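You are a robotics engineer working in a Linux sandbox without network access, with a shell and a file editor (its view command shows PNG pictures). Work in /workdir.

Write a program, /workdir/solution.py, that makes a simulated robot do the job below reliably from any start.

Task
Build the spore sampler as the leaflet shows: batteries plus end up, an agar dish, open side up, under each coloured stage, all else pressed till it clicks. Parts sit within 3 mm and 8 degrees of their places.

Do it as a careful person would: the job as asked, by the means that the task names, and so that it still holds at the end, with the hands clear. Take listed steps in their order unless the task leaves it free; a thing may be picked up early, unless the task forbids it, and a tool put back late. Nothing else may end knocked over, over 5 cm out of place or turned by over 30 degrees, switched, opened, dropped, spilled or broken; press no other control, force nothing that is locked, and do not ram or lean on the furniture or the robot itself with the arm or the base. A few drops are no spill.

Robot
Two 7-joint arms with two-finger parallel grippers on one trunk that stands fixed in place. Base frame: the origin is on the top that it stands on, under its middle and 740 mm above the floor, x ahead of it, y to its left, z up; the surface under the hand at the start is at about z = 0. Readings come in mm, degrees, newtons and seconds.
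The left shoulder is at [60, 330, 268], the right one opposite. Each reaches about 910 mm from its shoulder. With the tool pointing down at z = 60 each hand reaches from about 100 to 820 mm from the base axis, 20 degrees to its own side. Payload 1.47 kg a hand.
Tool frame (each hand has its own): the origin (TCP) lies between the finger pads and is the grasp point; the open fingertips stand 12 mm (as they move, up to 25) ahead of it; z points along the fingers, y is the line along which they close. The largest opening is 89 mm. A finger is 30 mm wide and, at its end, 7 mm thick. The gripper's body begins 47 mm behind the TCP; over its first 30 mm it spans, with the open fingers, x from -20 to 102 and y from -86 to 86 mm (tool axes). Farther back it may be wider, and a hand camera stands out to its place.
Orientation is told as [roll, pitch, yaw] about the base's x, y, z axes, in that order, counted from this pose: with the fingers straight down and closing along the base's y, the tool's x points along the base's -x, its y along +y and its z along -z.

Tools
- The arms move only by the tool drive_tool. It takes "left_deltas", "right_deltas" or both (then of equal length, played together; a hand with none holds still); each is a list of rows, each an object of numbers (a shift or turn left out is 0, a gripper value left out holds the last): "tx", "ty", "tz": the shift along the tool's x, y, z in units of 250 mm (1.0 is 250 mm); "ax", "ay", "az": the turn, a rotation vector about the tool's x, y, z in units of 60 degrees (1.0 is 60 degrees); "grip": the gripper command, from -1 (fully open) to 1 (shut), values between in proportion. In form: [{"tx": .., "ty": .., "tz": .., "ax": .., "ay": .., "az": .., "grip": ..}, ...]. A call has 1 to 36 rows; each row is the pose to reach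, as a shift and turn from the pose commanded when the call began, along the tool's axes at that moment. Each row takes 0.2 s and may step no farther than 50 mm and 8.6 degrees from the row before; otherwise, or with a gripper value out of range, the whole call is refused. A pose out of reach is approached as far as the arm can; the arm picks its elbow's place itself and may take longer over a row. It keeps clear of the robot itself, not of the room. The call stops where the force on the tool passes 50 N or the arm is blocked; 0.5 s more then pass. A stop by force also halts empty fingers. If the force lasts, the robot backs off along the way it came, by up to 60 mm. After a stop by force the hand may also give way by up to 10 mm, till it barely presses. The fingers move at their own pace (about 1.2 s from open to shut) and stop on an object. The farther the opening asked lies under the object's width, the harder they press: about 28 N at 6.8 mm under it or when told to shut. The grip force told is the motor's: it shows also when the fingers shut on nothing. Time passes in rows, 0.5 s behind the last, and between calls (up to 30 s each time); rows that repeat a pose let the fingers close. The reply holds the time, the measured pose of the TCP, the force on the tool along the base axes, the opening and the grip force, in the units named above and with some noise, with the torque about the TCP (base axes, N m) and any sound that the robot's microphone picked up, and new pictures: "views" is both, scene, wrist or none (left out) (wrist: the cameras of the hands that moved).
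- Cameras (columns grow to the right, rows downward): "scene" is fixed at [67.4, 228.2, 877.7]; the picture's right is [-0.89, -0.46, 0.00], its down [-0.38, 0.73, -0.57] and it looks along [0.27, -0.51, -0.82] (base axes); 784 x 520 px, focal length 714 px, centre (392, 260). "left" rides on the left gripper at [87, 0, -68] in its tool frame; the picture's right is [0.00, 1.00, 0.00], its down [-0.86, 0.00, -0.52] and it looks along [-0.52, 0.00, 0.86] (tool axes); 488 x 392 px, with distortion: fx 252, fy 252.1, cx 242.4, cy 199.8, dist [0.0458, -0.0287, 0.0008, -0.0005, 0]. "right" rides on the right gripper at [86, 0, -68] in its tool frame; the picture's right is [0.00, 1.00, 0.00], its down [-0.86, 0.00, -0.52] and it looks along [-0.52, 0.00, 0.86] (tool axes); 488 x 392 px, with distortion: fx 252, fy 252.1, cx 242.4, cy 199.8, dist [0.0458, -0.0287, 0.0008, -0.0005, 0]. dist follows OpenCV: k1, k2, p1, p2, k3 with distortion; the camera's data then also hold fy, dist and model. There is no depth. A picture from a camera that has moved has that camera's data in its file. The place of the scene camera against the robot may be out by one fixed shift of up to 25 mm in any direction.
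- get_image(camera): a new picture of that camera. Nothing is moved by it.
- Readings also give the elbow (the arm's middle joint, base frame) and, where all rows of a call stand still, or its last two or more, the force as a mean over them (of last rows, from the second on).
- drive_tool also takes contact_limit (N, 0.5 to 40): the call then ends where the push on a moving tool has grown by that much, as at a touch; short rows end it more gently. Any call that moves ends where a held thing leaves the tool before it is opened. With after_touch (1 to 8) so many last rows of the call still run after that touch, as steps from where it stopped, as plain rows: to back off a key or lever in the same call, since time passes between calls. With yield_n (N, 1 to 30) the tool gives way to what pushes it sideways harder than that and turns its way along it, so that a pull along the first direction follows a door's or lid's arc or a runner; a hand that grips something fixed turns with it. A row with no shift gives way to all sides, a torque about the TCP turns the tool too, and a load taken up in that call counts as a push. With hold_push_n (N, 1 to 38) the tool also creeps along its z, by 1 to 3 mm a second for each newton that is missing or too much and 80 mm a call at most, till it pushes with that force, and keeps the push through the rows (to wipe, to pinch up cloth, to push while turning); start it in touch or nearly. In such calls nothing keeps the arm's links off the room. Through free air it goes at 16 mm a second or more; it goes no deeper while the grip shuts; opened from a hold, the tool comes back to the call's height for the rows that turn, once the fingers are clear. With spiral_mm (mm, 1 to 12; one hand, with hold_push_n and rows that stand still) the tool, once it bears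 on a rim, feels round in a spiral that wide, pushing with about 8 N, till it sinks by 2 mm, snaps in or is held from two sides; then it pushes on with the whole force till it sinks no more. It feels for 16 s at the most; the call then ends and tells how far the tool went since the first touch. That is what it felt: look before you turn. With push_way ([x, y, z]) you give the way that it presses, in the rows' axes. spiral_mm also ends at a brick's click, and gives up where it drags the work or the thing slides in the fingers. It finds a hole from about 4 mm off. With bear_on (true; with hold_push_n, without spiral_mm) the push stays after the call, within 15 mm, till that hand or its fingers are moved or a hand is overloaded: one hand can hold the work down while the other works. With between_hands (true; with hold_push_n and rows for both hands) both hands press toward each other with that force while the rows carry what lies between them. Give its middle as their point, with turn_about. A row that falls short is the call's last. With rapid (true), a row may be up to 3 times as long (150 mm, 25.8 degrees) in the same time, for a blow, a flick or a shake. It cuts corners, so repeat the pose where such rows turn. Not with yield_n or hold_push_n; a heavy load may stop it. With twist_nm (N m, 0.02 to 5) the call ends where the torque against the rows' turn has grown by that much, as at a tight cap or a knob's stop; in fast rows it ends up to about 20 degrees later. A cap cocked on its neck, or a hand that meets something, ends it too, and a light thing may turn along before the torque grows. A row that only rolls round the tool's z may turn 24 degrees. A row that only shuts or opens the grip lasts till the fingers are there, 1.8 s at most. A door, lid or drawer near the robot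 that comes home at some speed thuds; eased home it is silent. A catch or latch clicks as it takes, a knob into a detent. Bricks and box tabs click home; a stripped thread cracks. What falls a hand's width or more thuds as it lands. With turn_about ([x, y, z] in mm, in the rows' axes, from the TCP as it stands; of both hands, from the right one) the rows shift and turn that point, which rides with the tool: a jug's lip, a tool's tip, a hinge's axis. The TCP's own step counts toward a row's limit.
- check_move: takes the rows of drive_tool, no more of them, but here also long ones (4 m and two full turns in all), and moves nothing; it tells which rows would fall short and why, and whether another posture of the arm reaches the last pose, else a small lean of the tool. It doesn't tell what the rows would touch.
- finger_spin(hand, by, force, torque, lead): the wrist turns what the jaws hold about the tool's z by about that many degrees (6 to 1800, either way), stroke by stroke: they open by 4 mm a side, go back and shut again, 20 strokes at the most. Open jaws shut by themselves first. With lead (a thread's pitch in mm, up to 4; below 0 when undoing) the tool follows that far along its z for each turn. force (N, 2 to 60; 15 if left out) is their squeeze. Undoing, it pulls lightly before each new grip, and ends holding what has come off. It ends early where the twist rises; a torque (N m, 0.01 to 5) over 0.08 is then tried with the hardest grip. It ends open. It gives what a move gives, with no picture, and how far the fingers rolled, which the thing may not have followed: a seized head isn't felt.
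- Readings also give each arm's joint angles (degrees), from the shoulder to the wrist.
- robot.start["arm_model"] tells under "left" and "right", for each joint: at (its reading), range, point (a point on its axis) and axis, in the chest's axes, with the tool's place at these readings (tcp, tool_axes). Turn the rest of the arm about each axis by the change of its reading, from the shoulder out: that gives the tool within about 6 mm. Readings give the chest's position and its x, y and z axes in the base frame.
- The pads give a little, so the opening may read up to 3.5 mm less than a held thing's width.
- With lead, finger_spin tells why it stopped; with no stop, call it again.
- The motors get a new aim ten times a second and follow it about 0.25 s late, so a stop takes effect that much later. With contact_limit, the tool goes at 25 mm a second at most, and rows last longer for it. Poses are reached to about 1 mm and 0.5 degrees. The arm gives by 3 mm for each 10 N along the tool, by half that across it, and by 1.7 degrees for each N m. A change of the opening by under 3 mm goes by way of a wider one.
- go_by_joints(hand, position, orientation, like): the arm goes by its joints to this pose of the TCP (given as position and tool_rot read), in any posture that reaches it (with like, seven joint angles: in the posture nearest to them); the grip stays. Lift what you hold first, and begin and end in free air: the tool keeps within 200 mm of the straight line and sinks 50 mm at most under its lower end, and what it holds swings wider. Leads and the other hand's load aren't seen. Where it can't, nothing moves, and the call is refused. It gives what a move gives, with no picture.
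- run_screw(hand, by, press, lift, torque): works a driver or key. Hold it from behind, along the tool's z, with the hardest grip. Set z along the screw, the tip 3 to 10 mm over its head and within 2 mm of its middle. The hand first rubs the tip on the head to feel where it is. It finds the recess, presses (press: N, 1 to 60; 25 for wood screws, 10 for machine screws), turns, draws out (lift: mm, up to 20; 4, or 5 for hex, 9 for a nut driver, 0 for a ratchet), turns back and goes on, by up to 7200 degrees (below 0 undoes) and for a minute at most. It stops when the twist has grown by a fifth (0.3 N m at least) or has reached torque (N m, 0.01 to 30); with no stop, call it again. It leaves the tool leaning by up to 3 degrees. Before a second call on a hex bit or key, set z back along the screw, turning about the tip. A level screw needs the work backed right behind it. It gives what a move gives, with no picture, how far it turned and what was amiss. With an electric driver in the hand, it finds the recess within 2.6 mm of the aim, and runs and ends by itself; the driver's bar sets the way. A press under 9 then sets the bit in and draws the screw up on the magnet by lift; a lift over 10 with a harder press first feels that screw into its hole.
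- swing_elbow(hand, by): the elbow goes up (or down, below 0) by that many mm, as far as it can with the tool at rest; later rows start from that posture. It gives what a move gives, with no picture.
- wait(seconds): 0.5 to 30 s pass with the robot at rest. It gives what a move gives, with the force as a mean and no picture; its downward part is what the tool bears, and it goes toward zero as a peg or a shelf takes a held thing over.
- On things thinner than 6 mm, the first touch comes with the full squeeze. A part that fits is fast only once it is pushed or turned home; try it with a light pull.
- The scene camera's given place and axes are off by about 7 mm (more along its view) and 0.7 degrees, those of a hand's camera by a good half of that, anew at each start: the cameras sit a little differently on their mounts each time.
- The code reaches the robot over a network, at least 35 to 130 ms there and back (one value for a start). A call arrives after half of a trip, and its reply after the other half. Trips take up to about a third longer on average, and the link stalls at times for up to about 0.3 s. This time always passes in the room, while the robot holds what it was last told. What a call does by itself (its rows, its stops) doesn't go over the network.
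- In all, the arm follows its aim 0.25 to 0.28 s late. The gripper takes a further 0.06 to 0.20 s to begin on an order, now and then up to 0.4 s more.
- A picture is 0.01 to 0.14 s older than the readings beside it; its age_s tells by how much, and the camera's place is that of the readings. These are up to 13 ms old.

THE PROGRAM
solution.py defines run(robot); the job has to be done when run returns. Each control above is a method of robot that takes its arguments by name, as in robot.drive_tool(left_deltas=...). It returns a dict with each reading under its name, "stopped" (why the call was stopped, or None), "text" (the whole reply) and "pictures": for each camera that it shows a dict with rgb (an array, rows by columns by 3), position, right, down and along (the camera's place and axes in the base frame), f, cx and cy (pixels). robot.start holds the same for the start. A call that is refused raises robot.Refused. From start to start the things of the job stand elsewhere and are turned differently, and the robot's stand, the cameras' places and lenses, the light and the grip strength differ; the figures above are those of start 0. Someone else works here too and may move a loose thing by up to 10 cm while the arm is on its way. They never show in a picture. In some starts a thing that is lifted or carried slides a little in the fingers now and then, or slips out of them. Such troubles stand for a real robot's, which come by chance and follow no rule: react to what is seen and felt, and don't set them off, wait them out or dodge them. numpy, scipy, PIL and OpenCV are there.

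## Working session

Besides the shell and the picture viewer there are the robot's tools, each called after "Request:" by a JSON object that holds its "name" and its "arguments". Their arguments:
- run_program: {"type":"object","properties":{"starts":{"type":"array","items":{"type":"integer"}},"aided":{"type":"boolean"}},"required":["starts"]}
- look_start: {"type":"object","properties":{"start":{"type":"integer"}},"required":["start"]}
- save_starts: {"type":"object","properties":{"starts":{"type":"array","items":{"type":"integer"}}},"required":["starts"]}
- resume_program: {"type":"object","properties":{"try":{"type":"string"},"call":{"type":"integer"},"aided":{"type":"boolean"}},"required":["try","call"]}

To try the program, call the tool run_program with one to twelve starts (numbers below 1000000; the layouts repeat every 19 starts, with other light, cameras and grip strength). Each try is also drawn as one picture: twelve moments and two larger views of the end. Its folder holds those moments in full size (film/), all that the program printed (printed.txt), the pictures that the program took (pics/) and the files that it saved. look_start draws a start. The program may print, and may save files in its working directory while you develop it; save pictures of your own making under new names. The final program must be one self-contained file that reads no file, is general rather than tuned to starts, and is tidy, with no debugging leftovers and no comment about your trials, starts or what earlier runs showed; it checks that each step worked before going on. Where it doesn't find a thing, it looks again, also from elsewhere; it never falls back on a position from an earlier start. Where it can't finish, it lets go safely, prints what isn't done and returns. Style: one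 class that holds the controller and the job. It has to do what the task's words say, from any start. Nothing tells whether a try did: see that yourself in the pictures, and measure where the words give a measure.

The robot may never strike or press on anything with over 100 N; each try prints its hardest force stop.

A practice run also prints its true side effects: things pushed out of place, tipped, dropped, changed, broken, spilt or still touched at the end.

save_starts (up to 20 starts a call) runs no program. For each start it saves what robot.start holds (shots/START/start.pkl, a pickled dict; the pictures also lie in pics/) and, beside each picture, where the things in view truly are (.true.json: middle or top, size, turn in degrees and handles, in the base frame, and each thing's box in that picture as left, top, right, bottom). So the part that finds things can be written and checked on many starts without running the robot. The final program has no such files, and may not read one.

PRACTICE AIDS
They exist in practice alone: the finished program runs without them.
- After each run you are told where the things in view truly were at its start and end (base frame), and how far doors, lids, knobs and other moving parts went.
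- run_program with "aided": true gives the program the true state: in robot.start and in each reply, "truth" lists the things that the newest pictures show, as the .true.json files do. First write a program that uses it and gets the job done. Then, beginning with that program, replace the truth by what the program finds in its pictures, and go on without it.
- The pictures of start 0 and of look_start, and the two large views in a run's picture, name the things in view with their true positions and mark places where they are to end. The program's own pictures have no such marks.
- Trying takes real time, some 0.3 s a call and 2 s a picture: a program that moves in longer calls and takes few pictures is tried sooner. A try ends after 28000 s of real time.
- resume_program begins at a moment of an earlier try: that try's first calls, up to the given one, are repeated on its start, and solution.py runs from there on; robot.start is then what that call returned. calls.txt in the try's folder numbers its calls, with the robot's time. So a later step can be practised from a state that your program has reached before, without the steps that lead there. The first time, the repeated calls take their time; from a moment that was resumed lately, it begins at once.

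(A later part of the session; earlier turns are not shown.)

```bash
cd /workdir && cat src/40_plan* src/50_look*
```

```text
    # ------------------------------------------------------------------ planning
    def in_room(self, hand):
        """The part in a hand, as it lies in the room."""
        return from_axes(self.held[hand], *self.pose(hand))

    def body(self, hand, q, openings, load=None):
        """Balls that enclose the hand, its load, the wrist and the forearm, for rows of joint angles."""
        points, _, axes = self.forward(hand, q)
        balls = np.vstack([hand_balls(opening) for opening in openings])
        if load:
            hull = load.place + load.shape.hull[::max(1, len(load.shape.hull) // 40)] @ load.axes.T
            balls = np.vstack([balls, np.c_[hull, np.zeros(len(hull))]])
        arm = [np.linspace(points[:, 3], points[:, 5], 6, axis=1), points[:, 6:7]]
        centres = points[:, 7:] + balls[:, :3] @ axes.transpose(0, 2, 1)
        return np.hstack([centres, *arm]), np.r_[balls[:, 3], [50] * 7]

    def arm_blocks(self, hand, q):
        """The room that the robot keeps free round its columns, and round this arm at these angles."""
        points, joints, _ = self.forward(hand, q)
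        shoulder, elbow, inward = points[0, 0], points[0, 2], -SIDE[hand] * joints[0, 1]
        upper = np.linspace(shoulder, elbow, 4)[1:] + 75 * inward
        return np.vstack([
            *[block(*arm.shoulder[:2], 0, 0, 72, 0, 320) for arm in self.arms.values()],
            *[block(arm.shoulder[0] + 10, arm.shoulder[1], 0, 0, 75, 0, 80) for arm in self.arms.values()],
            block(*(shoulder + 57 * inward)[:2], 21, 0, 55, 180, 346, heading(inward)),
            *[block(x, y, 0, 0, 62, z - 62, z + 62)
              for x, y, z in np.vstack([upper, self.body(hand, q, [0])[0][0, -11:]])]])

    def surroundings(self, without=None):
        """All that a hand must keep off; loose parts with a margin."""
        things = [thing for thing in [self.base, *self.parts]
                  if thing and not (without and thing.tag is without.tag)]
        return np.vstack([self.fixtures, *[
            grown(blocks_of(thing), 0 if thing.seated or thing is self.base else 2) for thing in things]])

    @staticmethod
    def room_for(centres, radii, blocks):
        """The gap between each ball and the nearest block, up to 40."""
        flat = centres.reshape(-1, 3)
        low, high = flat.min(0), flat.max(0)
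        size = np.hypot(blocks[:, 2], blocks[:, 3]) + blocks[:, 4] + blocks[:, 8] * blocks[:, 6] + 95
        near = (np.abs(blocks[:, :2] - (low + high)[:2] / 2) < (high - low)[:2] / 2 + size[:, None]).all(1)
        return np.minimum(gaps(centres, blocks[near]) - radii, 40)

    def ways(self, hand, hold, target, openings, least=0.5):
        """The tool poses at which a part held so lies as the target does, the best first."""
        turns = np.arange(0, 360, (15 if tilt(target) < 3 else 7.5) if target.shape.radius else 180)
        axes = target.axes @ turn(UP, turns) @ hold.axes.T
        positions = target.place - axes @ hold.place
        balls = np.vstack([hand_balls(opening) for opening in openings])
        centres, radii = positions[:, None] + balls[:, :3] @ axes.transpose(0, 2, 1), balls[:, 3]
        floor = np.minimum(gaps(centres, blocks_of(self.board)), centres[..., 2]) - radii
        good = (axes[:, 2, 2] < 0) & (floor.min(1) > least)
        if not good.any():
            return []
        positions, axes, centres, floor = positions[good], axes[good], centres[good], floor[good].min(1)
        blocks = self.surroundings(target)
        room = self.room_for(centres, radii, blocks) - 3 * (radii > 10)
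        cost = ((4 / (np.maximum(room, 0) + 2) ** 2).sum(1) + angle(axes[:, :, 2], -UP) / 10 + 2 * (floor < 1.2)
                + np.maximum(6 - self.room_for(centres, radii, self.cloths).min(1), 0) / 2)
        good = room.min(1) > least
        if not good.any():
            return []
        positions, axes, cost = positions[good], axes[good], cost[good]
        q, limits = self.inverse(hand, np.vstack([positions, positions + HOVER * UP]), np.vstack([axes, axes]))
        centres, radii = self.body(hand, q, openings[-1:])
        arm = np.minimum(self.room_for(centres, radii, self.parked[OTHER[hand]]).min(1),
                         self.room_for(centres[:, -7:], radii[-7:], blocks).min(1) - 8)
        limits, arm = limits.reshape(2, -1).min(0), arm.reshape(2, -1).min(0)
        cost += (np.maximum(25 - limits, 0) / 5 + np.maximum(12 - arm, 0) ** 2 / 25
                 + np.abs(q[:len(axes), 6] - self.joints(hand)[6]) / 200)
        for other, position, frame in self.failures:
            alike = (other == hand) & (np.linalg.norm(positions - position, axis=1) < 15)
            cost += alike * (angle(axes[:, :, 2], frame[:, 2]) < 12) * 3
            limits[alike & (np.linalg.norm(turn_between(axes, frame), axis=1) < 25)] = 0
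        return [Record(cost=cost[i], position=positions[i], axes=axes[i])
                for i in np.argsort(cost) if limits[i] > 1 and arm[i] > -3]

    @staticmethod
    def holds(part, leans):
        """The ways to have a part between the fingers, in the tool's axes."""
        shape, lying = part.shape, abs(tilt(part) - 90) < 45
        leans = sorted({(sign * lean, aside) for lean, aside in leans for sign in (1, -1)})
        for (rank, (width, low, high)), (lean, aside) in product(enumerate(shape.grips), leans):
            tool = tool_axes(0 if rank else 90, lean)
            sine, cosine = np.abs(tool[2, ::2])
            depth = 4 * sine ** 4
            start = low + (15 - aside) * sine + depth * cosine
            touch = np.array([-aside * np.sign(tool[2, 0]), 0, fingertip(width) - depth])
            for level in np.arange(start, high - 3.99, 2.5)[:2 if 3 < tilt(part) < 45 else 1]:
                cost = 4 * rank + abs(lean) / 10 + max(0, 8 + level - high) + level - start - min(aside, 0) / 2
                hold = changed(part, place=touch - tool.T @ (level * UP), axes=tool.T, width=width, cost=cost)
                yield hold
                if tilt(part) > 100 and width > 1.9 * shape.radius:
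                    axes = tool.T @ turn((1, 0, 0), 180)
                    yield changed(hold, place=touch - axes @ ((high - level) * UP), axes=axes)
        if lying and shape.height > 3 * shape.radius > 0:
            for aside, depth, axes in product((0, -9, 9), (5, 1, -2), turn((1, 0, 0), np.array([-90, 90]))):
                place = (aside, 0, fingertip(shape.height) - depth) - axes[:, 2] * shape.height / 2
                yield changed(part, place=place, axes=axes, width=shape.height, cost=17 + abs(aside) / 5 - depth)

    def grips(self, part, leans=LEANS, least=0.5):
        """The ways that either hand can take the part where it lies, the best first."""
        grips = []
        for hold, hand in product(self.holds(part, leans), HANDS):
            for spare in (24,) if part.seated else (12, 7):
                opening = min(hold.width + spare, FULL_OPENING)
                ways = self.ways(hand, hold, part, (opening,) if part.seated else (hold.width, opening), least)
                if ways:
                    cost = hold.cost + ways[0].cost + 2 * (hand != self.active) + 3 * (spare < 12)
                    grips.append(Record(cost=cost, hand=hand, hold=hold, opening=opening, way=ways[0]))
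                    break
        return sorted(grips, key=lambda grip: grip.cost)

    def plan_move(self, grips, targets):
        """The best of these grips with which the part can be put at one of the targets."""
        best = None
        for grip in grips:
            width = grip.hold.width
            for target in targets if not best or grip.cost < best.cost else ():
                puts = self.ways(grip.hand, grip.hold, target, (width, width + RELEASE))
                if puts and (not best or grip.cost + puts[0].cost < best.cost):
                    best = changed(grip, cost=grip.cost + puts[0].cost, target=target)
                if puts:
                    break
        return best

    def is_free(self, hand, position, axes, opening):
        """Whether the arm can stand at this pose, well clear of everything."""
        q, limits = self.inverse(hand, position, axes)
        centres, radii = self.body(hand, q, [self.opening(hand), opening], self.held[hand])
        blocks = np.vstack([self.surroundings(), self.parked[OTHER[hand]]])
        return (limits[0] > 2 and (centres[..., 2] - radii).min() > CRUISE - 8
                and self.room_for(centres, radii, blocks).min() > 20)

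    def path_is_clear(self, hand, stops):
        """Whether the arm keeps clear while its joints go straight through these stops."""
        q = np.vstack([np.linspace(a, b, 2 + int((np.abs(b - a) / (2, 2, 3, 3, 6, 6, 12)).max()))
                       for a, b in zip(stops, stops[1:])])
        centres, radii = self.body(hand, q, [self.opening(hand)], self.held[hand])
        other = self.arm_blocks(OTHER[hand], self.joints(OTHER[hand])[None])
        room = np.min([self.room_for(centres, radii, self.surroundings()), centres[..., 2] - radii - CRUISE + 15,
                       self.room_for(centres, radii, other) + 10], axis=(0, 2))
        return room.min() >= min(15, min(room[0], room[-1]) - 1) and room.min() > 5

    def exit_from(self, hand, pose, level, inward):
        """Stops that lead from a pose up to a level: straight up, or up and toward the shoulder."""
        point, axes = pose
        high = np.r_[point[:2], max(point[2], level)]
        if not inward:
            return [(high, axes)]
        out = (point - self.arms[hand].shoulder) * (1, 1, 0)
        return [(np.minimum(high, point + 30 * UP), axes), (high - out + 400 * unit(out), axes)]

    def travel(self, hand, position, axes, opening=None):
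        """Bring the tool to a pose in free air: up, across and down. Tells whether it got there.

        An opening is set before the way down, where nothing is between or beside the fingers.
        """
        tries = 0
        for leave, arrive, level in product((False, True), (False, True), range(100, 440, 40)):
            start = self.aim[hand]
            stops = (self.exit_from(hand, start, level, leave)
                     + self.exit_from(hand, (position, axes), level, arrive)[::-1])
            q, limits = self.inverse(hand, *zip(*stops))
            lift = stops[0][0][2] > start[0][2]
            if not lift:
                q[0], limits[0] = self.joints(hand), 9
            if tries > 2 * (leave + arrive) or limits.min() < 0 or not self.path_is_clear(hand, q):
                continue
            stopped = (lift and self.drive(hand, stops[0][0])
                       or any(self.go(hand, *stop, angles) for stop, angles in zip(stops[1:], q[1:])))
            if not stopped and opening:
                self.set_opening(hand, opening)
            if not stopped and stops[-1][0][2] > position[2]:
                stopped = self.drive(hand, position)
            if not stopped or self.held[hand] and not self.in_fingers(hand):
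                return not stopped
            tries += 1
        return False

    # ------------------------------------------------------------------ looking round
    def park(self, hand):
        return self.travel(hand, *park_pose(hand))

    def use(self, hand):
        """Make way for this hand: the other one goes to its own side."""
        if self.active != hand:
            self.park(OTHER[hand])
            self.active = hand

    def look(self, hand, point, stands):
        """A list of one picture of the point, from the first stand (yaw, pitch, distance) in reach."""
        opening = self.opening(hand) if self.held[hand] else FULL_OPENING
        for yaw, pitch, distance in stands:
            axes = tool_axes(yaw, pitch)
            position = point - axes @ (CAMERA_PLACE + distance * CAMERA_AXIS)
            if self.is_free(hand, position, axes, opening) and self.travel(hand, position, axes):
                if self.opening(hand) < opening - 5 and not self.held[hand]:
                    self.set_opening(hand, opening)
                return [self.snap(hand)]
        return []

    def look_round(self, hand, point, distance, count):
        """Pictures of a point from several sides."""
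        self.use(hand)
        bearing = heading(point - self.arms[hand].shoulder)
        views = []
        for yaw, pitch in sorted(ROUND[:count], reverse=bool(self.joints(hand)[6] < 0)):
            views += self.look(hand, point, [(bearing + 180 + yaw, pitch + lean, distance + more)
                                             for more in (0, 60, 120) for lean in (0, 20, -15, 35)])
        return views

    def scan(self, hand, offset=0):
        """Pictures of this hand's side of the table, from above."""
        self.use(hand)
        ys = np.arange(500, -101, -200) if hand == "left" else np.arange(-700, -299, 200)
        stands = [(SIDE[hand] * yaw, CAMERA_PITCH, 350) for yaw in (0, -20, 20, 45)]
        return [view for x, row in ((230, ys), (470, ys[::-1])) for y in row
                for view in self.look(hand, np.array([x - offset / 2, y + offset, 0]), stands)]

    def survey(self):
        """Find the base, calibrate the cameras on it, and map the table."""
        for hand in HANDS:
            self.drive(hand, np.r_[self.pose(hand)[0][:2], 360])
        views = []
        for offset in 0, 100, -60:
            views += self.scan("left", offset) + self.scan("right", offset)
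            self.base = self.find_base(views)
            if self.base:
                break
        else:
            return False
        self.find_fixtures(views)
        for hand in HANDS[::-1]:
            views += self.look_round(hand, self.base.place + 46 * UP, 200, 6)
            own = [view for view in views if view.hand == hand]
            self.base = self.fit(self.base, own, [20, 20, 3, 0.1, 0.1, 10],
                                 (14, 10, 8, 6, 4, 3, 2, 1.5, 1.5), calibrate=True)
        for view in views:
            view.layers = {}
        self.find_fixtures(views)
        self.find_parts(views)
        for part in self.parts:
            part.inspected = tilt(part) < 1
        return True

    def shown(self, thing, view):
        """How many points of a thing's edges the picture should show."""
        return self.usable(view, thing, self.edges_seen(view, thing, self.screens(thing))[1]).sum()

    def in_view(self, part, view, share):
        """Whether the picture should show this share of a part's edges."""
        return self.shown(part, view) > max(30, share * len(self.edges_seen(view, part)[0]))

    def gone(self, part, views):
        """Whether the pictures show the whole place of a part from above, and no such part there."""
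        rays = [(view, self.camera(view)[0] - part.place) for view in self.best_views(views, middle(part), 2)]
        views = [view for view, ray in rays
                 if np.linalg.norm(ray) < 420 and angle(ray, UP) < 62 and self.in_view(part, view, 0.85)]
        shifts = patch(*[np.arange(-3, 3.1, 1.5)] * 2, 0)
        return bool(views) and max(self.likeness(part, [view], shifts)[0].max() for view in views) < 0.15

    def take_stock(self, views):
        """Strike off the parts that have left their places, and find the missing ones."""
        self.parts = [part for part in self.parts if part.seated or not self.gone(part, views)]
        known = len(self.parts)
        self.find_parts(views)
        return self.parts[known:]

    def seek(self, point):
        """Look round a point for the missing parts, and over the whole table if they aren't there."""
        point = np.r_[point[:2], 20]
        near = [hand for hand in HANDS if np.linalg.norm(point - self.arms[hand].shoulder) < 680]
        hand = self.active if self.active in near else HANDS[int(point[1] < 0)]
        for part in self.take_stock(self.look_round(hand, point, 240, 4)):
            part.inspected = np.linalg.norm(middle(part) - point) < 80
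            if part.inspected and part.likeness * part.match < part.shape.clarity and not self.searches:
                self.forget(part)
                self.phantoms.append(part)
        for offset in 0, 100:
            if self.missing():
                self.take_stock(self.scan(self.active, offset) + self.scan(OTHER[self.active], offset))

    def lose(self, part):
        self.forget(part)
        self.seek(middle(part))

    # ------------------------------------------------------------------ close looks
    def sight(self, thing, view, slack):
        """The thing where one picture shows it, not far from where it was."""
        return self.judged(self.fit(thing, [view], slack, (7, 5, 3, 2, 1.5)), [view])

    def confirm(self, part, view):
        """The part that the hand is over, unless it or a neighbour has been moved."""
        moved = [other for other in self.parts if not other.seated and other.tag is not part.tag
                 and np.linalg.norm(other.place - part.place) < 200 and not among(other, self.doubted)
                 and self.gone(other, [view])]
        self.doubted += moved
        seen = part
        if self.in_view(part, view, 0.35):
            seen = self.sight(part, view, [4, 4, 0, 0, 0, 4])
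            if seen.likeness < (0.25 if seen.match < 0.45 else 0.12):
                self.phantoms.append(part)
                moved.append(part)
        if moved:
            for lost in moved:
                self.forget(lost)
            self.seek(middle(moved[-1]))
            return None
        self.remember(seen)
        return seen if np.linalg.norm(seen.place - part.place) < 4 else None

    def sits(self, hand, part):
        """Whether the part is seen on its seat, from where the hand is or else from all round."""
        for again in False, True:
            views = self.look_round(hand, middle(part), 200, 3) if again else [self.snap(hand)]
            seen = self.judged(self.fit(part, views, [2, 2, 1.5, 3, 3, 3], (6, 4, 3, 2, 1.5)), views)
            if seen.likeness > 0.15 and np.linalg.norm(seen.place - part.place) < 3 and tilt(seen) < 3.8:
                return True
        return False

    def sight_grip(self, hand):
        """Note how the part appears in the fingers before it is lifted.

        The part is set right across the line of sight only: along it, a picture tells less than is known.
        """
        view, part = self.snap(hand), self.in_room(hand)
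        seen = self.fit(part, [view], GRIP_SLACK, (4, 3, 2, 1.5), view.tool[1])
        ray, off = unit(middle(part) - self.camera(view)[0]), middle(seen) - middle(part)
        self.held[hand].place += ((off - ray * (off @ ray)) @ view.tool[1]) * (1, 0, 1)
        self.held[hand].appears = self.appearance(seen, view)

    def appearance(self, part, view):
        """A held part in the tool's axes, with those edges of it in the picture that a slide would shift."""
        _, pixels, normals = self.edges_seen(view, part)
        offsets, weights = self.edge_offsets(view, pixels, normals, 1.5)
        weights = weights * self.usable(view, part, pixels) * (np.abs(offsets) < 1.2) * normals[:, 1] ** 2
        return changed(in_axes(part, *view.tool), marks=(pixels + offsets[:, None] * normals, normals, weights))

    def sight_held(self, hand, view):
        """Follow the part if it has slid or turned in the fingers since the last picture."""
        position, axes = view.tool
        part = self.held[hand]
        pixels, normals, weights = part.appears.marks
        offsets, clarity = self.edge_offsets(view, pixels, normals, 1.5)
        if weights[(clarity > 0) & (np.abs(offsets) < 0.6)].sum() > 0.42 * weights.sum():
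            return
        before = from_axes(part.appears, position, axes)
        shifts = patch(np.arange(-12, 12.1, 1.2), 0, np.arange(-9, 15.1, 1.2)) @ axes.T
        guesses = []
        for twist in turn(axes[:, 1], np.arange(-25, 26, 5)):
            guess = displaced(before, 0, twist)
            evidence = self.likeness(guess, [view], shifts)[1]
            guesses.append((evidence.max(), displaced(guess, shifts[evidence.argmax()])))
        outcomes = []
        for guess in [before] + [guess for _, guess in sorted(guesses, key=lambda pair: -pair[0])[:5]]:
            seen = self.judged(self.fit(guess, [view], GRIP_SLACK, (4, 3, 2, 2, 1.5), axes), [view])
            shift, twist = (middle(seen) - middle(before)) @ axes, axes.T @ seen.axes @ part.appears.axes.T
            if np.linalg.norm(shift) > 1.7 or angle(seen.axes[:, 2], before.axes[:, 2]) > 2.5:
                slid = changed(displaced(part, shift, twist), appears=self.appearance(seen, view))
                outcomes.append((seen.evidence * seen.match, slid))
            else:
                outcomes.append((1.25 * seen.evidence * seen.match, part))
        self.held[hand] = max(outcomes, key=lambda pair: pair[0])[1]
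        view.held = self.in_room(hand)

    def sight_seat(self, view, target):
        """Measure the base, and the stage under the target. Tells whether the base was there."""
        if self.shown(self.base, view) < 60:
            return True
        base = self.sight(self.base, view, [3, 3, 0.3, 0, 0, 2])
        if base.likeness < 0.35:
            views = self.look_round(view.hand, self.base.place + BASE.height * UP, 300, 3)
            return not self.follow_base(views) and self.travel(view.hand, *view.tool)
        self.move_base(base)
        for stage in self.stack_under(target.place)[-1:]:
            self.remember(self.sight(stage, view, [0.5, 0.5, 0.2, 0, 0, 0]))
        return True

    def follow_base(self, views):
        """Find the base anew, near where it was. Tells whether it has been moved."""
        shifts = patch(*[np.arange(-120, 121, 3)] * 2, 0)
        guesses = []
        for twist in turn(UP, np.arange(-45, 46, 3)):
            guess = changed(self.base, axes=twist @ self.base.axes)
            evidence = self.likeness(guess, self.best_views(views, guess.place, 2), shifts)[1]
            guesses.append((evidence.max(), changed(guess, place=guess.place + shifts[evidence.argmax()])))
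        base = max(guesses, key=lambda pair: pair[0])[1]
        base = self.judged(self.fit(base, views, [4, 4, 2, 0, 0, 3], (7, 5, 3, 2, 1.5)), views)
        moved = np.linalg.norm(base.place - self.base.place) + angle(base.axes[:, 0], self.base.axes[:, 0])
        if base.likeness > 0.35:
            self.move_base(base)
        return base.likeness > 0.35 and moved > 4

    def move_base(self, base):
        """Take the base, and all that is built on it, to be at a new place."""
        twist = base.axes @ self.base.axes.T
        self.parts = [changed(part, place=base.place + twist @ (part.place - self.base.place),
                              axes=twist @ part.axes) if part.seated else part for part in self.parts]
        self.base = base

    def stack_under(self, place):
        """The stages, and the cone, that sit under a place; the topmost last."""
        return sorted((part for part in self.parts if part.seated and part.shape.tiers
                       and np.linalg.norm((part.place - place)[:2]) < 10), key=lambda part: part.place[2])

    def seat_for(self, part, foot):
        """The part as it is to sit; in the stack, that is on the stage under it."""
        place = self.base.place + self.base.axes @ foot
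        for stage in self.stack_under(place)[-1:]:
            place[:2] = stage.place[:2]
        return changed(part, place=place, axes=self.base.axes, seated=True, hand=None)
```

```bash
cd /workdir && cat mock.py | head -150; cat dev_tail.py; cat build.sh; ls runs | tail -15
```

```text
"""kinematic mock: no vision, tests planning/travel/job logic"""
from off import *
exec(compile(open('dev_tail.py').read(),'tail','exec'))
cal=pickle.load(open('tmp/cal.pkl','rb')); byname={s.name:s for s in SHAPES.values()}
class Mock:
    Refused=RuntimeError
    def __init__(s,start): s.start=start; s.st={k:v for k,v in start.items() if k not in('pictures','truth')}; s.st['t']=0
    def setpose(s,h,p,R,q=None):
        s.st[h+'_position']=list(p); s.st[h+'_tool_rot']=Rotation.from_matrix(R@TOOL_DOWN).as_euler('xyz',degrees=True).tolist()
        if q is None:
            q,l=s.S.inverse(h,p,R); q=q[0]
            if l[0]<0: print('   !! drive beyond reach',h,p,l)
        s.st[h+'_joint angles']=list(q)
    def drive_tool(s,contact_limit=None,**k):
        (key,rows),=k.items(); h=key.split('_')[0]; p,R=s.S.pose(h); r=rows[-1]; heard=None; stopped=None
        p=p+R@np.array([r['tx'],r['ty'],r['tz']])*250; R=R@spin(np.array([r['ax'],r['ay'],r['az']])*60)
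        s.setpose(h,p,R); s.st['t']+=0.5+0.2*len(rows)
        if 'grip' in r: s.st[h+'_gripper_width']=(1-r['grip'])*44.4 if r['grip']<1 else s.S.w
        return dict(s.st,stopped=stopped,heard=heard)
    def go_by_joints(s,hand,position,orientation,like):
        s.st['t']+=1+np.abs(np.array(like)-s.S.joints(hand)).max()/30
        s.setpose(hand,position,Rotation.from_euler('xyz',orientation,degrees=True).as_matrix()@TOOL_DOWN,like); return dict(s.st,stopped=None,heard='snap' if s.S.trace and len(s.S.trace)>6 and s.S.unclicked else None)
    def wait(s,seconds): return dict(s.st,stopped=None)
class M(Dev):
    limit=3000
    def snap(s,h): s.meta.append(0); return Record(n=len(s.meta),hand=h)
    def sight(s,t,v,sl): return changed(t,likeness=1,match=1)
    def sight_held(s,h,v): pass
    def sight_grip(s,h): pass
    def gone(s,p,v): return False
    def shown(s,p,v): return 99
    def in_view(s,p,v,k): return True
    def sits(s,h,p): return True
    def grip(s,h,p,w): s.w=w; return super().grip(h,p,w)
    def lose(s,p): s.look_round(s.active,middle(p),240,4); p.inspected=True
    def take_stock(s,v): return []
    def survey(s):
        base,parts,fx,s.base,s.parts,s.fixtures=s.base,s.parts,s.fixtures,None,[],s.fixtures[:6]
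        for hand in HANDS: s.drive(hand,np.r_[s.pose(hand)[0][:2],360])
        n=[len(s.scan(h)) for h in HANDS]; s.base,s.fixtures=base,fx
        n+=[len(s.look_round(h,base.place+46*UP,200,6)) for h in HANDS[::-1]]; s.parts=parts
        [setattr(p,"inspected",tilt(p)<1) for p in parts]; s.say("views",n,brief=True); return True
for L,f in sets().items():
    if sys.argv[1:] and str(L) not in sys.argv[1:]: continue
    S0,V,T=load(f); t=[t for t in T if 'base' in t['name']][0]; S0.mount=cal[L]
    S0.base=thing_at(BASE,np.r_[t['centre'][:2],t['foot_top_z'][0]],turn(UP,t['yaw'])); S0.find_fixtures(V)
    R=Mock(S0.robot.start); S=R.S=M(R)
    S.base,S.board,S.fixtures,S.cloths=S0.base,S0.board,S0.fixtures,S0.cloths
    for n,p,a in pickle.load(open('tmp/parts%d.pkl'%L,'rb')): S.parts.append(S.settled(thing_at(byname[n],p,a)))
    t0=time.time(); print('L',L,end=' '); S.build(); print('\n'.join(S.brief)); print('t %.0f calls %d pics %d cpu %.0f'%(S.t,S.ncall,len(S.meta),time.time()-t0),flush=True)
    open('tmp/mock%d.txt'%L,'w').write('\n'.join(S.lines))


import pickle, time, traceback
np.set_printoptions(precision=1, suppress=True, linewidth=200)
def _r(v): return np.round(np.asarray(v,float),1).tolist()
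class Dev(SporeSampler):
    def __init__(s, robot):
        s.meta=[]; s.truth=robot.start.get('truth'); s.ncall=0; s.lines=[]; s.t=0; s.brief=[]; s.slips=0
        super().__init__(robot)
    def say(s,*a,brief=False):
        line='%d %.0fs '%(s.ncall,s.t)+' '.join(str(x) for x in a); s.lines.append(line)
        if brief: s.brief.append(line)
    def take(s, reply):
        s.ncall+=1; s.t=reply.get('t',0); st=super().take(reply); h=s.active or 'left'
        if s.trace is not None: s.trace.append((s.pose(h)[0],s.force(h),reply.get('heard')))
        if s.t>s.limit: s.limit=1e9; raise TimeoutError('dev abort')
        if reply.get('heard') or (st and 'contact' not in str(st) and 'push' not in str(st)):
            s.say('  EV',reply.get('heard'),'|',str(st)[:110],'w',s.opening(h),brief=bool(reply.get('heard') not in ('snap',None,'') or (st and not s.quiet)))
        elif st: s.say('  stop',str(st)[:60],_r(s.pose(h)[0]))
        return st
    quiet=False; limit=2000
    def go(s,hand,position,axes,q):
        n=s.ncall; r=super().go(hand,position,axes,q)
        if r and n==s.ncall: s.ncall+=1; s.say('GO refused',hand,_r(position),r[:200],brief=True)
        return r
    def travel(s,hand,position,axes,opening=None):
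        t=time.process_time(); r=super().travel(hand,position,axes,opening); t=time.process_time()-t
        if not r or t>2: s.say('travel',r,hand,_r(s.aim[hand][0]),'->',_r(position),'cpu %.1f'%t,brief=not r)
        return r
    def snap(s, hand):
        o=s.listen(s.robot.get_image(camera=hand)); s.ncall+=1; o.get('heard') and s.say('  EV pic',o['heard'],brief=True); p=o['pictures'][hand]; s.truth=o.get('truth')
        v=s.view_of(hand,p); v.n=len(s.meta); v.truth=s.truth
        s.meta.append(dict(call=s.ncall,jpg=cv2.imencode('.png',v.rgb)[1],view={k:x for k,x in vars(v).items() if k not in('rgb','layers','held')},
            held=v.held and s.dump(v.held),mount={h:m.copy() for h,m in s.mount.items()},parts=[s.dump(p) for p in s.parts],base=s.base and s.dump(s.base),
            board=s.board and s.dump(s.board),fixtures=s.fixtures,cloths=s.cloths))
        return v
    def dump(s,t): return {k:(x.name if k=='shape' else id(x) if k=='tag' else x) for k,x in vars(t).items() if k!='appears'}
    def err(s,t,truth=None):
        key=t.shape.name.split()[0] if t.shape.name!='battery' else 'sampler battery'
        key={'battery':'cover'}.get(key,key)
        c=[u for u in (truth or s.truth or []) if key in u['name']]
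        if not c: return ''
        m=t.place+t.axes[:,2]*(25.5 if t.shape is BASE else 13.5 if 'stage' in t.shape.name else t.shape.height/2)
        u=min(c,key=lambda u:np.linalg.norm(m-u['centre']))
        return 'ERR%s tilt%s'%(_r(m-u['centre']),u['tilt'])
    def desc(s,t): return '%s %s tilt %.1f like %.2f match %.2f %s'%(t.shape.name,_r(t.place),tilt(t),getattr(t,'likeness',-1),getattr(t,'match',-1),s.err(t))
    def survey(s):
        r=super().survey()
        if r:
            s.say('survey base',_r(s.base.place),'yaw %.0f'%heading(s.base.axes[:,0]),'match %.2f'%s.base.match,'missing',dict(s.missing()),'cpu %.0f'%time.process_time(),brief=True)
            s.say('mounts',s.mount)
            for p in s.parts: s.say('  ',s.desc(p))
        return r
    def install(s,kind,foot):
        s.say('== install',kind); r=super().install(kind,foot)
        if not r: s.say('FAILED',kind,brief=True)
        return r
    def plan_for(s,part,foot):
        t=time.process_time(); p=super().plan_for(part,foot)
        s.say('plan',part.shape.name,_r(part.place),'tilt %.0f'%tilt(part),p and '%s cost %.1f lean %.0f/%.0f w %.0f open %.0f seat %s'%(p.hand,p.cost,angle(p.hold.axes[:,2],-UP),angle(p.way.axes[:,2],-UP),p.hold.width,p.opening,p.target.seated),'cpu %.1f'%(time.process_time()-t),brief=not p or not p.target.seated)
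        return p
    def sight(s,thing,view,slack):
        r=super().sight(thing,view,slack); s.say('  sight v%d'%view.n,s.desc(r),'moved',_r(r.place-thing.place)); return r
    def sight_held(s,hand,view):
        a=s.held[hand]; super().sight_held(hand,view); b=s.held[hand]; d=b.place-a.place; an=angle(a.axes[:,2],b.axes[:,2])
        s.say('  held v%d'%view.n,s.desc(s.in_room(hand)),'change',_r(d),'%.1f deg'%an,brief=b is not a)
    def gone(s,part,views):
        r=super().gone(part,views)
        if r: s.say('  gone',[v.n for v in views],s.desc(part),brief=True)
        return r
    def seek(s,point):
        s.say('seek',_r(point),dict(s.missing()),brief=True); super().seek(point); s.say('seek done',dict(s.missing()),brief=bool(s.missing()))
    def take_stock(s,views):
        t=time.process_time(); r=super().take_stock(views)
        for p in r: s.say('  found',[views[0].n,views[-1].n],s.desc(p),'cpu %.0f'%(time.process_time()-t),brief=True)
        return r
    def grip(s,hand,part,width):
        r=super().grip(hand,part,width); s.say('  grip',r,'w',s.opening(hand),'at',_r(s.pose(hand)[0]),brief=not r); return r
    def lowered(s,f,hand,target):
        a=s.in_room(hand).place; s.quiet=True; r=f(hand,target); s.quiet=False
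        s.say('  lower',target.shape.name,r,'from',_r(a-target.place),'to',_r(s.in_room(hand).place-target.place),'F',_r(s.force(hand)),'un',s.unclicked,brief=not r); return r
    def lower(s,hand,target): return s.lowered(super().lower,hand,target)
    def lower_on_stack(s,hand,target): return s.lowered(super().lower_on_stack,hand,target)
    def press(s,hand,limit,reach):
        p=s.pose(hand)[0]; o=unit((p-s.arms[hand].shoulder)*(1,1,0)); t=np.cross(UP,o)
        s.trace=[]; r=super().press(hand,limit,reach); tr=s.trace; s.trace=None; f0=tr[0][1]
        s.say('  press',limit,'r%.0f b%.0f'%(np.linalg.norm((p-s.arms[hand].shoulder)[:2]),heading(o)),' '.join('%.1f(%.1f,%.1f)%.0f(%.1f,%.1f)%s'%(x[2]-s.z0,(x-p)@o,(x-p)@t,(f-f0)[2],(f-f0)@o,(f-f0)@t,'*'+h.replace(', ','+') if h else '') for x,f,h in tr[1:] if (f-f0)[2]>1 or h),'un',s.unclicked); return r
    def load(s,hand):
        r=super().load(hand)
        if s.quiet and s.trace is None: s.say('  load',_r(r[0]),_r(r[1]),_r(s.pose(hand)[0]))
        return r
    def press_home(s,hand,part,limits):
        s.z0=part.place[2]+part.shape.top+fingertip(PINCH); s.quiet=True; r=super().press_home(hand,part,limits); s.quiet=False
        s.say('  home',part.shape.name,r,'un',s.unclicked,brief=not r or s.unclicked); return r
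    def push_down(s,part,limit):
        s.z0=part.place[2]; super().push_down(part,limit); s.say('  pushed',part.shape.name,s.active,'lean %.0f'%angle(s.aim[s.active][1][:,2],-UP),'un',s.unclicked,brief=True)
    def sight_grip(s,hand):
        a=s.held[hand].place.copy(); super().sight_grip(hand); b=s.held[hand]
        s.say('  gripped v%d'%(len(s.meta)-1),s.desc(s.in_room(hand)),'change',_r(b.place-a),'appears',_r(middle(b.appears)-middle(b)),'%.1f deg'%angle(b.axes[:,2],b.appears.axes[:,2]))
    def listen(s,reply):
        h=str(reply.get('heard')); s.net+=h.count('snap')-h.count('pop'); s.pops+=h.count('pop'); return super().listen(reply)
    net=pops=0
    def drive(s,hand,position,*a,**k):
        r=super().drive(hand,position,*a,**k)
        if r=='fell short': s.say('  fell short',_r(s.pose(hand)[0]-position),s.state['text'][-200:],brief=True)
        if 'spiral_mm' in k: s.say('  spiral',str(r)[:90],s.state.get('heard'))
        return r
    def follow_base(s,views):
        r=super().follow_base(views); s.say('follow base',r,s.desc(s.last),brief=True); return r
    trace=None
    def judged(s,thing,views):
        r=super().judged(thing,views); s.last=r; return r
    def sits(s,hand,part):
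        n=len(s.meta); r=super().sits(hand,part); s.say('  sits',r,'v%d'%n,s.desc(s.last),'off',_r(s.last.place-part.place),brief=not r or len(s.meta)>n+1); return r
def run(robot):
    s=Dev(robot)
    try: s.build(); s.say('END t %.0f net %d pops %d'%(s.t,s.net,s.pops),brief=True); print(s.brief[-1]); globals().get('extra',len)(s) if 'extra' in globals() else 0
    except BaseException: s.say(traceback.format_exc()[-500:] if 'dev abort' not in traceback.format_exc() else 'ABORT',brief=True)
    open('log.txt','w').write('\n'.join(s.lines)+'\n')
    pickle.dump(dict(meta=s.meta,start={k:v for k,v in robot.start.items() if k!='pictures'}),open('meta.pkl','wb'))
    print('\n'.join(l[:130] for l in s.brief[1:] if 'force on the tool changed' not in l)[:500]); print('t %.0f calls %d pics %d cpu %.0f net %d pops %d'%(s.t,s.ncall,len(s.meta),time.process_time(),s.net,s.pops))
#!/bin/sh
cd /workdir
if [ "$1" = final ]; then cat src/*.py > solution.py; else cat src/*.py dev_tail.py > solution.py; fi
python3 -m py_compile solution.py && wc -l solution.py
031_start82
032_start75
033_start74
034_start83
034_start84
034_start85
034_start86
034_start87
034_start88
034_start89
034_start90
034_start91
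034_start92
034_start93
034_start94
```

```bash
cd /workdir && cat rl.py sub.py pv.py; ls; grep -l "travel.*False" -r */034*/printed.txt 2>/dev/null
```

```text
"""load a run's meta.pkl"""
from off import *
byname={s.name:s for s in list(SHAPES.values())+[BASE,BOARD]}
def undump(d): return d and Record(**dict(d,shape=byname[d['shape']]))
class Run:
    def __init__(s,name):
        D=pickle.load(open('/workdir/runs/%s/meta.pkl'%name,'rb')); s.meta=D['meta']; s.S=SporeSampler(FakeRobot(D['start'])); s.start=D['start']
    def view(s,n):
        m=s.meta[n]; return Record(**m['view'],rgb=cv2.imdecode(m['jpg'],1),layers={},held=undump(m['held']))
    def at(s,n):
        """state as it was when picture n was taken"""
        m=s.meta[n]; S=s.S; S.mount=m['mount']; S.parts=[undump(p) for p in m['parts']]; S.base=undump(m['base']); S.board=undump(m['board']); S.fixtures=m['fixtures']; S.cloths=m['cloths']
        v=s.view(n); h=v.hand; p,R=v.tool; S.state=dict(S.state); S.active=h
        S.state[h+'_position']=p; S.state[h+'_tool_rot']=Rotation.from_matrix(R@TOOL_DOWN).as_euler('xyz',degrees=True); S.state[h+'_gripper_width']=v.opening
        S.state[h+'_joint angles']=S.inverse(h,p,R)[0][0]; S.aim[h]=(p,R)
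        S.held=dict.fromkeys(HANDS)
        if v.held: S.held[h]=changed(v.held,place=(v.held.place-p)@R,axes=R.T@v.held.axes)
        return S,v
def gam(im,g=0.55): return (255*(im/255.)**g).astype(np.uint8)
def sub(f,a,b):
    f='/workdir/src/'+f; s=open(f).read(); assert s.count(a)==1,(f,s.count(a),a); open(f,'w').write(s.replace(a,b))
def method(f,name,text):
    """replace a whole method"""
    import re
    f='/workdir/src/'+f; s=open(f).read(); m=re.search(r'(    @staticmethod\n)?    def %s\(.*?(?=\n\n    (def |@|# -)|\n\n\n|\n\Z)'%name,s,re.S); assert m,name
    s=s[:m.start()]+text.strip('\n')+s[m.end():] if text else s[:m.start()]+s[m.end():].lstrip('\n')
    open(f,'w').write(s)
"""compact story of clicks"""
import re,sys
for r in sys.argv[1:]:
    o=[];ev=''
    for l in open('/workdir/runs/%s/log.txt'%r):
        n=l.split()[0]
        if 'EV' in l and ('snap' in l or 'pop' in l or 'thud' in l): ev+=''.join({'snap':'S','pop':'P@'+n+' ','thud':'T'}[w] for w in re.findall('snap|pop|thud',l))
        m=re.search(r'== install (\w+)',l) or re.search(r'pushed (\w+ \w+) (\w)\w+ lean (\d+)',l) or re.search(r'(END|ABORT|FAILED)',l) or re.search(r'(left the tool|home .* False|lower .* False|sits False)',l)
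        if m:
            if 'pushed' in l: o.append('[%s %s%s:%s]'%(m[1].replace(' stage','').split()[-1],m[2],m[3],ev))
            else: o.append((':'+ev if ev else '')+' '+m[1])
            ev=''
    print(r[-2:],''.join(o).replace(' battery battery','').replace(' dish ',' '))
__pycache__
ba0.py
build.sh
dev_collect.py
dev_tail.py
dims.py
e1.py
e10.py
e11.py
e12.py
e2.py
e3.py
e4.py
e5.py
e6.py
e7.py
e8.py
e9.py
ev.sh
exp2_tail.py
exp3_tail.py
exp_tail.py
fitbase.py
lg.sh
lib0.py
mkres.py
mock.py
mont.py
off.py
pics
pv.py
rl.py
rp.py
runs
shots
solution.py
src
start0
sub.py
sv.sh
t1.py
t10.py
t11.py
t12.py
t13.py
t14.py
t15.py
t16.py
t17.py
t18.py
t2.py
t20.py
t21.py
t22.py
t23.py
t24.py
t25.py
t26.py
t27.py
t3.py
t30.py
t31.py
t32.py
t33.py
t34.py
t35.py
t36.py
t37.py
t38.py
t4.py
t40.py
t41.py
t42.py
t43.py
t44.py
t45.py
t46.py
t47.py
t5.py
t50.py
t51.py
t52.py
t53.py
t54.py
t6.py
t60.py
t61.py
t62.py
t63.py
t64.py
t65.py
t66.py
t67.py
t68.py
t69.py
t7.py
t70.py
t71.py
t72.py
t73.py
t74.py
t8.py
t80.py
t81.py
t82.py
t83.py
t84.py
t85.py
t9.py
tmp
tools_mont.py
vis0.py
x1.py
x2.py
x3.py
x4.py
x5.py
x6.py
runs/034_start84/printed.txt
runs/034_start91/printed.txt
```

```bash
cd /workdir && grep -H "travel False" runs/03[0-4]*/log.txt | cut -c1-150; grep -n -B12 -A25 "travel False" runs/034_start87/log.txt | cut -c1-170 | head -120
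```

```text
runs/030_start58/log.txt:535 998s travel False left [247.5, -48.7, 124.0] -> [227.9, -248.6, 123.3] cpu 1.1
runs/030_start58/log.txt:564 1048s travel False left [295.5, 6.8, 220.0] -> [296.7, 26.5, 115.7] cpu 0.6
runs/030_start63/log.txt:206 381s travel False right [258.1, -428.7, 165.3] -> [357.6, -322.3, 174.5] cpu 0.1
runs/030_start63/log.txt:765 1470s travel False left [143.7, -61.3, 180.0] -> [157.8, -210.7, 137.8] cpu 0.7
runs/030_start63/log.txt:778 1489s travel False left [161.9, -209.9, 217.7] -> [329.4, -68.4, 172.6] cpu 0.4
runs/030_start65/log.txt:477 866s travel False right [409.9, -135.8, 180.0] -> [401.7, -99.3, 124.0] cpu 0.5
runs/030_start67/log.txt:82 167s travel False left [190.2, -48.3, 260.0] -> [297.8, -0.8, 165.2] cpu 0.9
runs/030_start68/log.txt:263 461s travel False right [245.2, -165.2, 181.7] -> [292.5, -141.6, 157.5] cpu 0.8
runs/030_start68/log.txt:263 461s travel False right [245.2, -165.2, 181.7] -> [314.1, -102.4, 136.8] cpu 1.0
runs/030_start68/log.txt:404 667s travel False right [168.9, 163.3, 137.7] -> [268.9, 68.0, 161.4] cpu 0.9
runs/030_start69/log.txt:492 853s travel False right [239.3, 27.7, 220.0] -> [291.9, -149.6, 148.5] cpu 0.5
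runs/030_start69/log.txt:639 1109s travel False left [229.9, -32.0, 140.0] -> [379.3, -267.8, 175.5] cpu 1.1
runs/030_start70/log.txt:297 606s travel False left [-38.5, 760.5, 380.2] -> [294.3, -382.5, 120.3] cpu 1.5
runs/030_start70/log.txt:298 619s travel False left [-38.3, 760.4, 381.3] -> [294.3, -382.5, 120.3] cpu 1.4
runs/031_start72/log.txt:428 590s travel False left [-39.6, 759.7, 379.8] -> [260.7, -370.0, 123.0] cpu 1.0
runs/031_start79/log.txt:379 524s travel False left [74.3, 109.1, 161.6] -> [78.3, 117.7, 161.7] cpu 0.6
runs/031_start79/log.txt:379 524s travel False left [74.3, 109.1, 161.6] -> [-4.3, 129.7, 142.9] cpu 0.7
runs/031_start82/log.txt:968 1250s travel False left [378.4, -123.1, 205.7] -> [303.0, -298.6, 164.0] cpu 1.1
runs/031_start82/log.txt:987 1281s travel False left [321.2, 27.0, 220.4] -> [392.3, -55.3, 198.1] cpu 0.4
runs/034_start84/log.txt:428 518s travel False left [-40.0, 760.0, 380.0] -> [171.4, -221.1, 119.0] cpu 0.3
runs/034_start86/log.txt:386 523s travel False left [-40.0, 760.0, 380.0] -> [226.3, -375.5, 123.0] cpu 0.3
runs/034_start86/log.txt:622 799s travel False left [389.9, -172.7, 298.1] -> [391.4, -174.6, 298.3] cpu 0.0
runs/034_start87/log.txt:486 646s travel False left [167.3, -279.6, 119.6] -> [393.9, -72.4, 257.8] cpu 0.3
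runs/034_start87/log.txt:486 646s travel False left [167.3, -279.6, 119.6] -> [395.1, -72.9, 257.8] cpu 0.3
runs/034_start87/log.txt:486 646s travel False left [167.3, -279.6, 119.6] -> [396.0, -73.9, 257.8] cpu 0.3
runs/034_start87/log.txt:486 646s travel False left [167.3, -279.6, 119.6] -> [241.2, -167.6, 124.0] cpu 0.2
runs/034_start87/log.txt:486 646s travel False left [167.3, -279.6, 119.6] -> [389.4, 103.1, 124.0] cpu 0.3
runs/034_start87/log.txt:486 646s travel False left [167.3, -279.6, 119.6] -> [449.4, 103.2, 124.0] cpu 0.3
runs/034_start87/log.txt:486 646s travel False left [167.3, -279.6, 119.6] -> [420.0, 163.0, 124.0] cpu 0.3
runs/034_start87/log.txt:486 646s travel False left [167.3, -279.6, 119.6] -> [271.3, 12.0, 124.0] cpu 0.2
runs/034_start87/log.txt:486 646s travel False left [167.3, -279.6, 119.6] -> [241.4, -287.6, 124.0] cpu 0.2
runs/034_start87/log.txt:486 646s travel False left [167.3, -279.6, 119.6] -> [233.7, -168.1, 175.9] cpu 0.2
runs/034_start87/log.txt:486 646s travel False left [167.3, -279.6, 119.6] -> [383.2, 102.2, 175.9] cpu 0.2
runs/034_start87/log.txt:486 646s travel False left [167.3, -279.6, 119.6] -> [443.2, 102.3, 175.9] cpu 0.2
runs/034_start87/log.txt:486 646s travel False left [167.3, -279.6, 119.6] -> [413.1, 162.2, 175.9] cpu 0.3
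runs/034_start87/log.txt:486 646s travel False left [167.3, -279.6, 119.6] -> [263.4, 11.9, 175.9] cpu 0.2
runs/034_start87/log.txt:486 646s travel False left [167.3, -279.6, 119.6] -> [233.9, -288.1, 175.9] cpu 0.2
runs/034_start87/log.txt:492 661s travel False left [240.9, -256.9, 142.3] -> [166.0, -281.5, 116.6] cpu 0.2
runs/034_start91/log.txt:435 541s travel False left [-40.0, 760.0, 380.0] -> [260.1, -370.5, 123.0] cpu 0.3
182-460 607s   EV snap | None w 4.7
183-462 609s   press 7 r420 b37 1.0(0.1,0.2)2(0.4,0.3) 0.2(0.0,0.0)4(0.6,-0.5)*snap 0.2(-0.1,0.1)1(0.1,0.5) un 0
184-462 609s   home yellow stage True un 0
185-463 610s == install dish
186-463 610s seek [173.9, -280.7, 13.0] {'dish': 1}
187-472 622s   found [101, 104] agar dish [175.2, -280.3, 5.2] tilt 16.6 like 0.71 match 0.82  cpu 0
188-472 622s seek done {}
189-472 622s plan agar dish [175.2, -280.3, 5.2] tilt 17 left cost 20.7 lean 30/19 w 39 open 51 seat True cpu 0.7
190-478 638s   sight v105 agar dish [175.8, -281.0, 5.2] tilt 16.6 like 0.65 match 0.95  moved [0.5, -0.7, -0.0]
191-480 640s   sight v106 agar dish [175.3, -281.2, 5.2] tilt 16.6 like 0.62 match 0.77  moved [-0.4, -0.2, -0.0]
192-484 645s   grip True w 38.5 at [167.0, -279.4, 39.3]
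193-485 645s   gripped v107 agar dish [175.1, -281.0, 5.2] tilt 16.6 like 0.62 match 0.77  change [-0.0, 0.0, -0.0] appears [-0.5, 0.8, 0.6] 0.5 deg
194:486 646s travel False left [167.3, -279.6, 119.6] -> [393.9, -72.4, 257.8] cpu 0.3
195:486 646s travel False left [167.3, -279.6, 119.6] -> [395.1, -72.9, 257.8] cpu 0.3
196:486 646s travel False left [167.3, -279.6, 119.6] -> [396.0, -73.9, 257.8] cpu 0.3
197:486 646s travel False left [167.3, -279.6, 119.6] -> [241.2, -167.6, 124.0] cpu 0.2
198:486 646s travel False left [167.3, -279.6, 119.6] -> [389.4, 103.1, 124.0] cpu 0.3
199:486 646s travel False left [167.3, -279.6, 119.6] -> [449.4, 103.2, 124.0] cpu 0.3
200:486 646s travel False left [167.3, -279.6, 119.6] -> [420.0, 163.0, 124.0] cpu 0.3
201:486 646s travel False left [167.3, -279.6, 119.6] -> [271.3, 12.0, 124.0] cpu 0.2
202:486 646s travel False left [167.3, -279.6, 119.6] -> [241.4, -287.6, 124.0] cpu 0.2
203:486 646s travel False left [167.3, -279.6, 119.6] -> [233.7, -168.1, 175.9] cpu 0.2
204:486 646s travel False left [167.3, -279.6, 119.6] -> [383.2, 102.2, 175.9] cpu 0.2
205:486 646s travel False left [167.3, -279.6, 119.6] -> [443.2, 102.3, 175.9] cpu 0.2
206:486 646s travel False left [167.3, -279.6, 119.6] -> [413.1, 162.2, 175.9] cpu 0.3
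207:486 646s travel False left [167.3, -279.6, 119.6] -> [263.4, 11.9, 175.9] cpu 0.2
208:486 646s travel False left [167.3, -279.6, 119.6] -> [233.9, -288.1, 175.9] cpu 0.2
209-487 654s   EV None | stopped in row 9 (left hand): the force on the tool changed by as much as was asked; the commanded pose now li w 38.5
210-489 658s seek [173.4, -282.1, 12.3] {'dish': 1}
211-492 661s   found [108, 108] agar dish [172.6, -283.6, 1.9] tilt 15.0 like 0.57 match 0.87  cpu 0
212-492 661s seek done {}
213-492 661s plan agar dish [172.6, -283.6, 1.9] tilt 15 left cost 21.2 lean 30/20 w 39 open 51 seat True cpu 0.6
214:492 661s travel False left [240.9, -256.9, 142.3] -> [166.0, -281.5, 116.6] cpu 0.2
215-492 661s plan agar dish [172.6, -283.6, 1.9] tilt 15 left cost 25.9 lean 45/31 w 39 open 51 seat True cpu 0.7
216-495 665s   sight v109 agar dish [172.7, -283.9, 1.9] tilt 15.0 like 0.63 match 0.75  moved [0.1, -0.4, 0.0]
217-497 666s   sight v110 agar dish [169.5, -285.3, 1.9] tilt 15.0 like 0.42 match 0.49  moved [-3.3, -1.4, 0.0]
218-501 672s   grip True w 38.4 at [169.7, -282.1, 36.3]
219-502 672s   gripped v111 agar dish [168.7, -284.6, 3.5] tilt 15.0 like 0.42 match 0.49  change [-1.3, 0.0, -1.1] appears [3.1, -0.0, -3.8] 0.4 deg
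220-506 677s   held v112 agar dish [393.1, -75.4, 222.8] tilt 0.0 like 0.42 match 0.49  change [0.0, 0.0, 0.0] 0.0 deg
221-508 681s   held v113 agar dish [393.4, -75.1, 153.7] tilt 0.0 like 0.42 match 0.49  change [0.0, 0.0, 0.0] 0.0 deg
222-510 683s   load [-0.5, 0.4, -0.8] [-20.0, 10.0, 10.0] [403.2, -75.2, 185.4]
223-513 686s   load [-1.1, 0.4, 2.1] [20.0, 10.0, -20.0] [403.4, -75.3, 179.4]
224-517 691s   load [-0.4, -0.2, 2.0] [20.0, 10.0, -10.0] [402.6, -76.8, 179.3]
225-522 696s   load [0.4, 0.2, 2.7] [30.0, -20.0, 0.0] [402.3, -76.7, 179.2]
226-526 701s   load [0.2, 1.6, 2.6] [0.0, 50.0, 0.0] [401.6, -77.7, 179.3]
227-527 702s   lower agar dish False from [-0.1, -0.3, 11.1] to [-1.9, -2.5, 7.7] F [0.1, 0.0, -0.3] un 0
228-530 705s   held v114 agar dish [393.0, -74.6, 221.9] tilt 0.1 like 0.42 match 0.49  change [0.0, 0.0, 0.0] 0.0 deg
229-532 708s   held v115 agar dish [393.7, -74.6, 152.8] tilt 0.0 like 0.42 match 0.49  change [0.0, 0.0, 0.0] 0.0 deg
230-536 713s   load [-0.5, 0.8, 0.4] [20.0, 0.0, 40.0] [403.4, -74.7, 185.3]
231-539 716s   load [0.0, 1.0, 2.6] [60.0, -30.0, 10.0] [403.6, -74.9, 179.4]
232-544 721s   load [-0.6, 0.1, 3.6] [60.0, -40.0, 0.0] [402.7, -75.8, 179.4]
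233-548 725s   load [0.7, -0.5, 2.8] [40.0, 10.0, 20.0] [401.9, -76.5, 179.2]
234-553 730s   load [0.5, 0.7, 3.8] [40.0, -10.0, 0.0] [402.5, -77.6, 179.1]
235-554 731s   lower agar dish False from [0.2, 0.3, 10.9] to [-1.2, -2.6, 8.0] F [-0.5, 0.2, -0.2] un 0
236-557 734s   held v116 agar dish [394.0, -74.3, 222.7] tilt 0.0 like 0.42 match 0.49  change [0.0, 0.0, 0.0] 0.0 deg
237-561 739s   held v117 agar dish [393.0, -75.0, 153.6] tilt 0.0 like 0.42 match 0.49  change [0.0, 0.0, 0.0] 0.0 deg
238-565 743s   load [-0.7, -0.1, -0.6] [-10.0, -20.0, 20.0] [402.8, -75.1, 186.0]
239-568 746s   load [-1.1, 0.3, 2.3] [20.0, -10.0, 40.0] [403.3, -75.1, 179.5]
```

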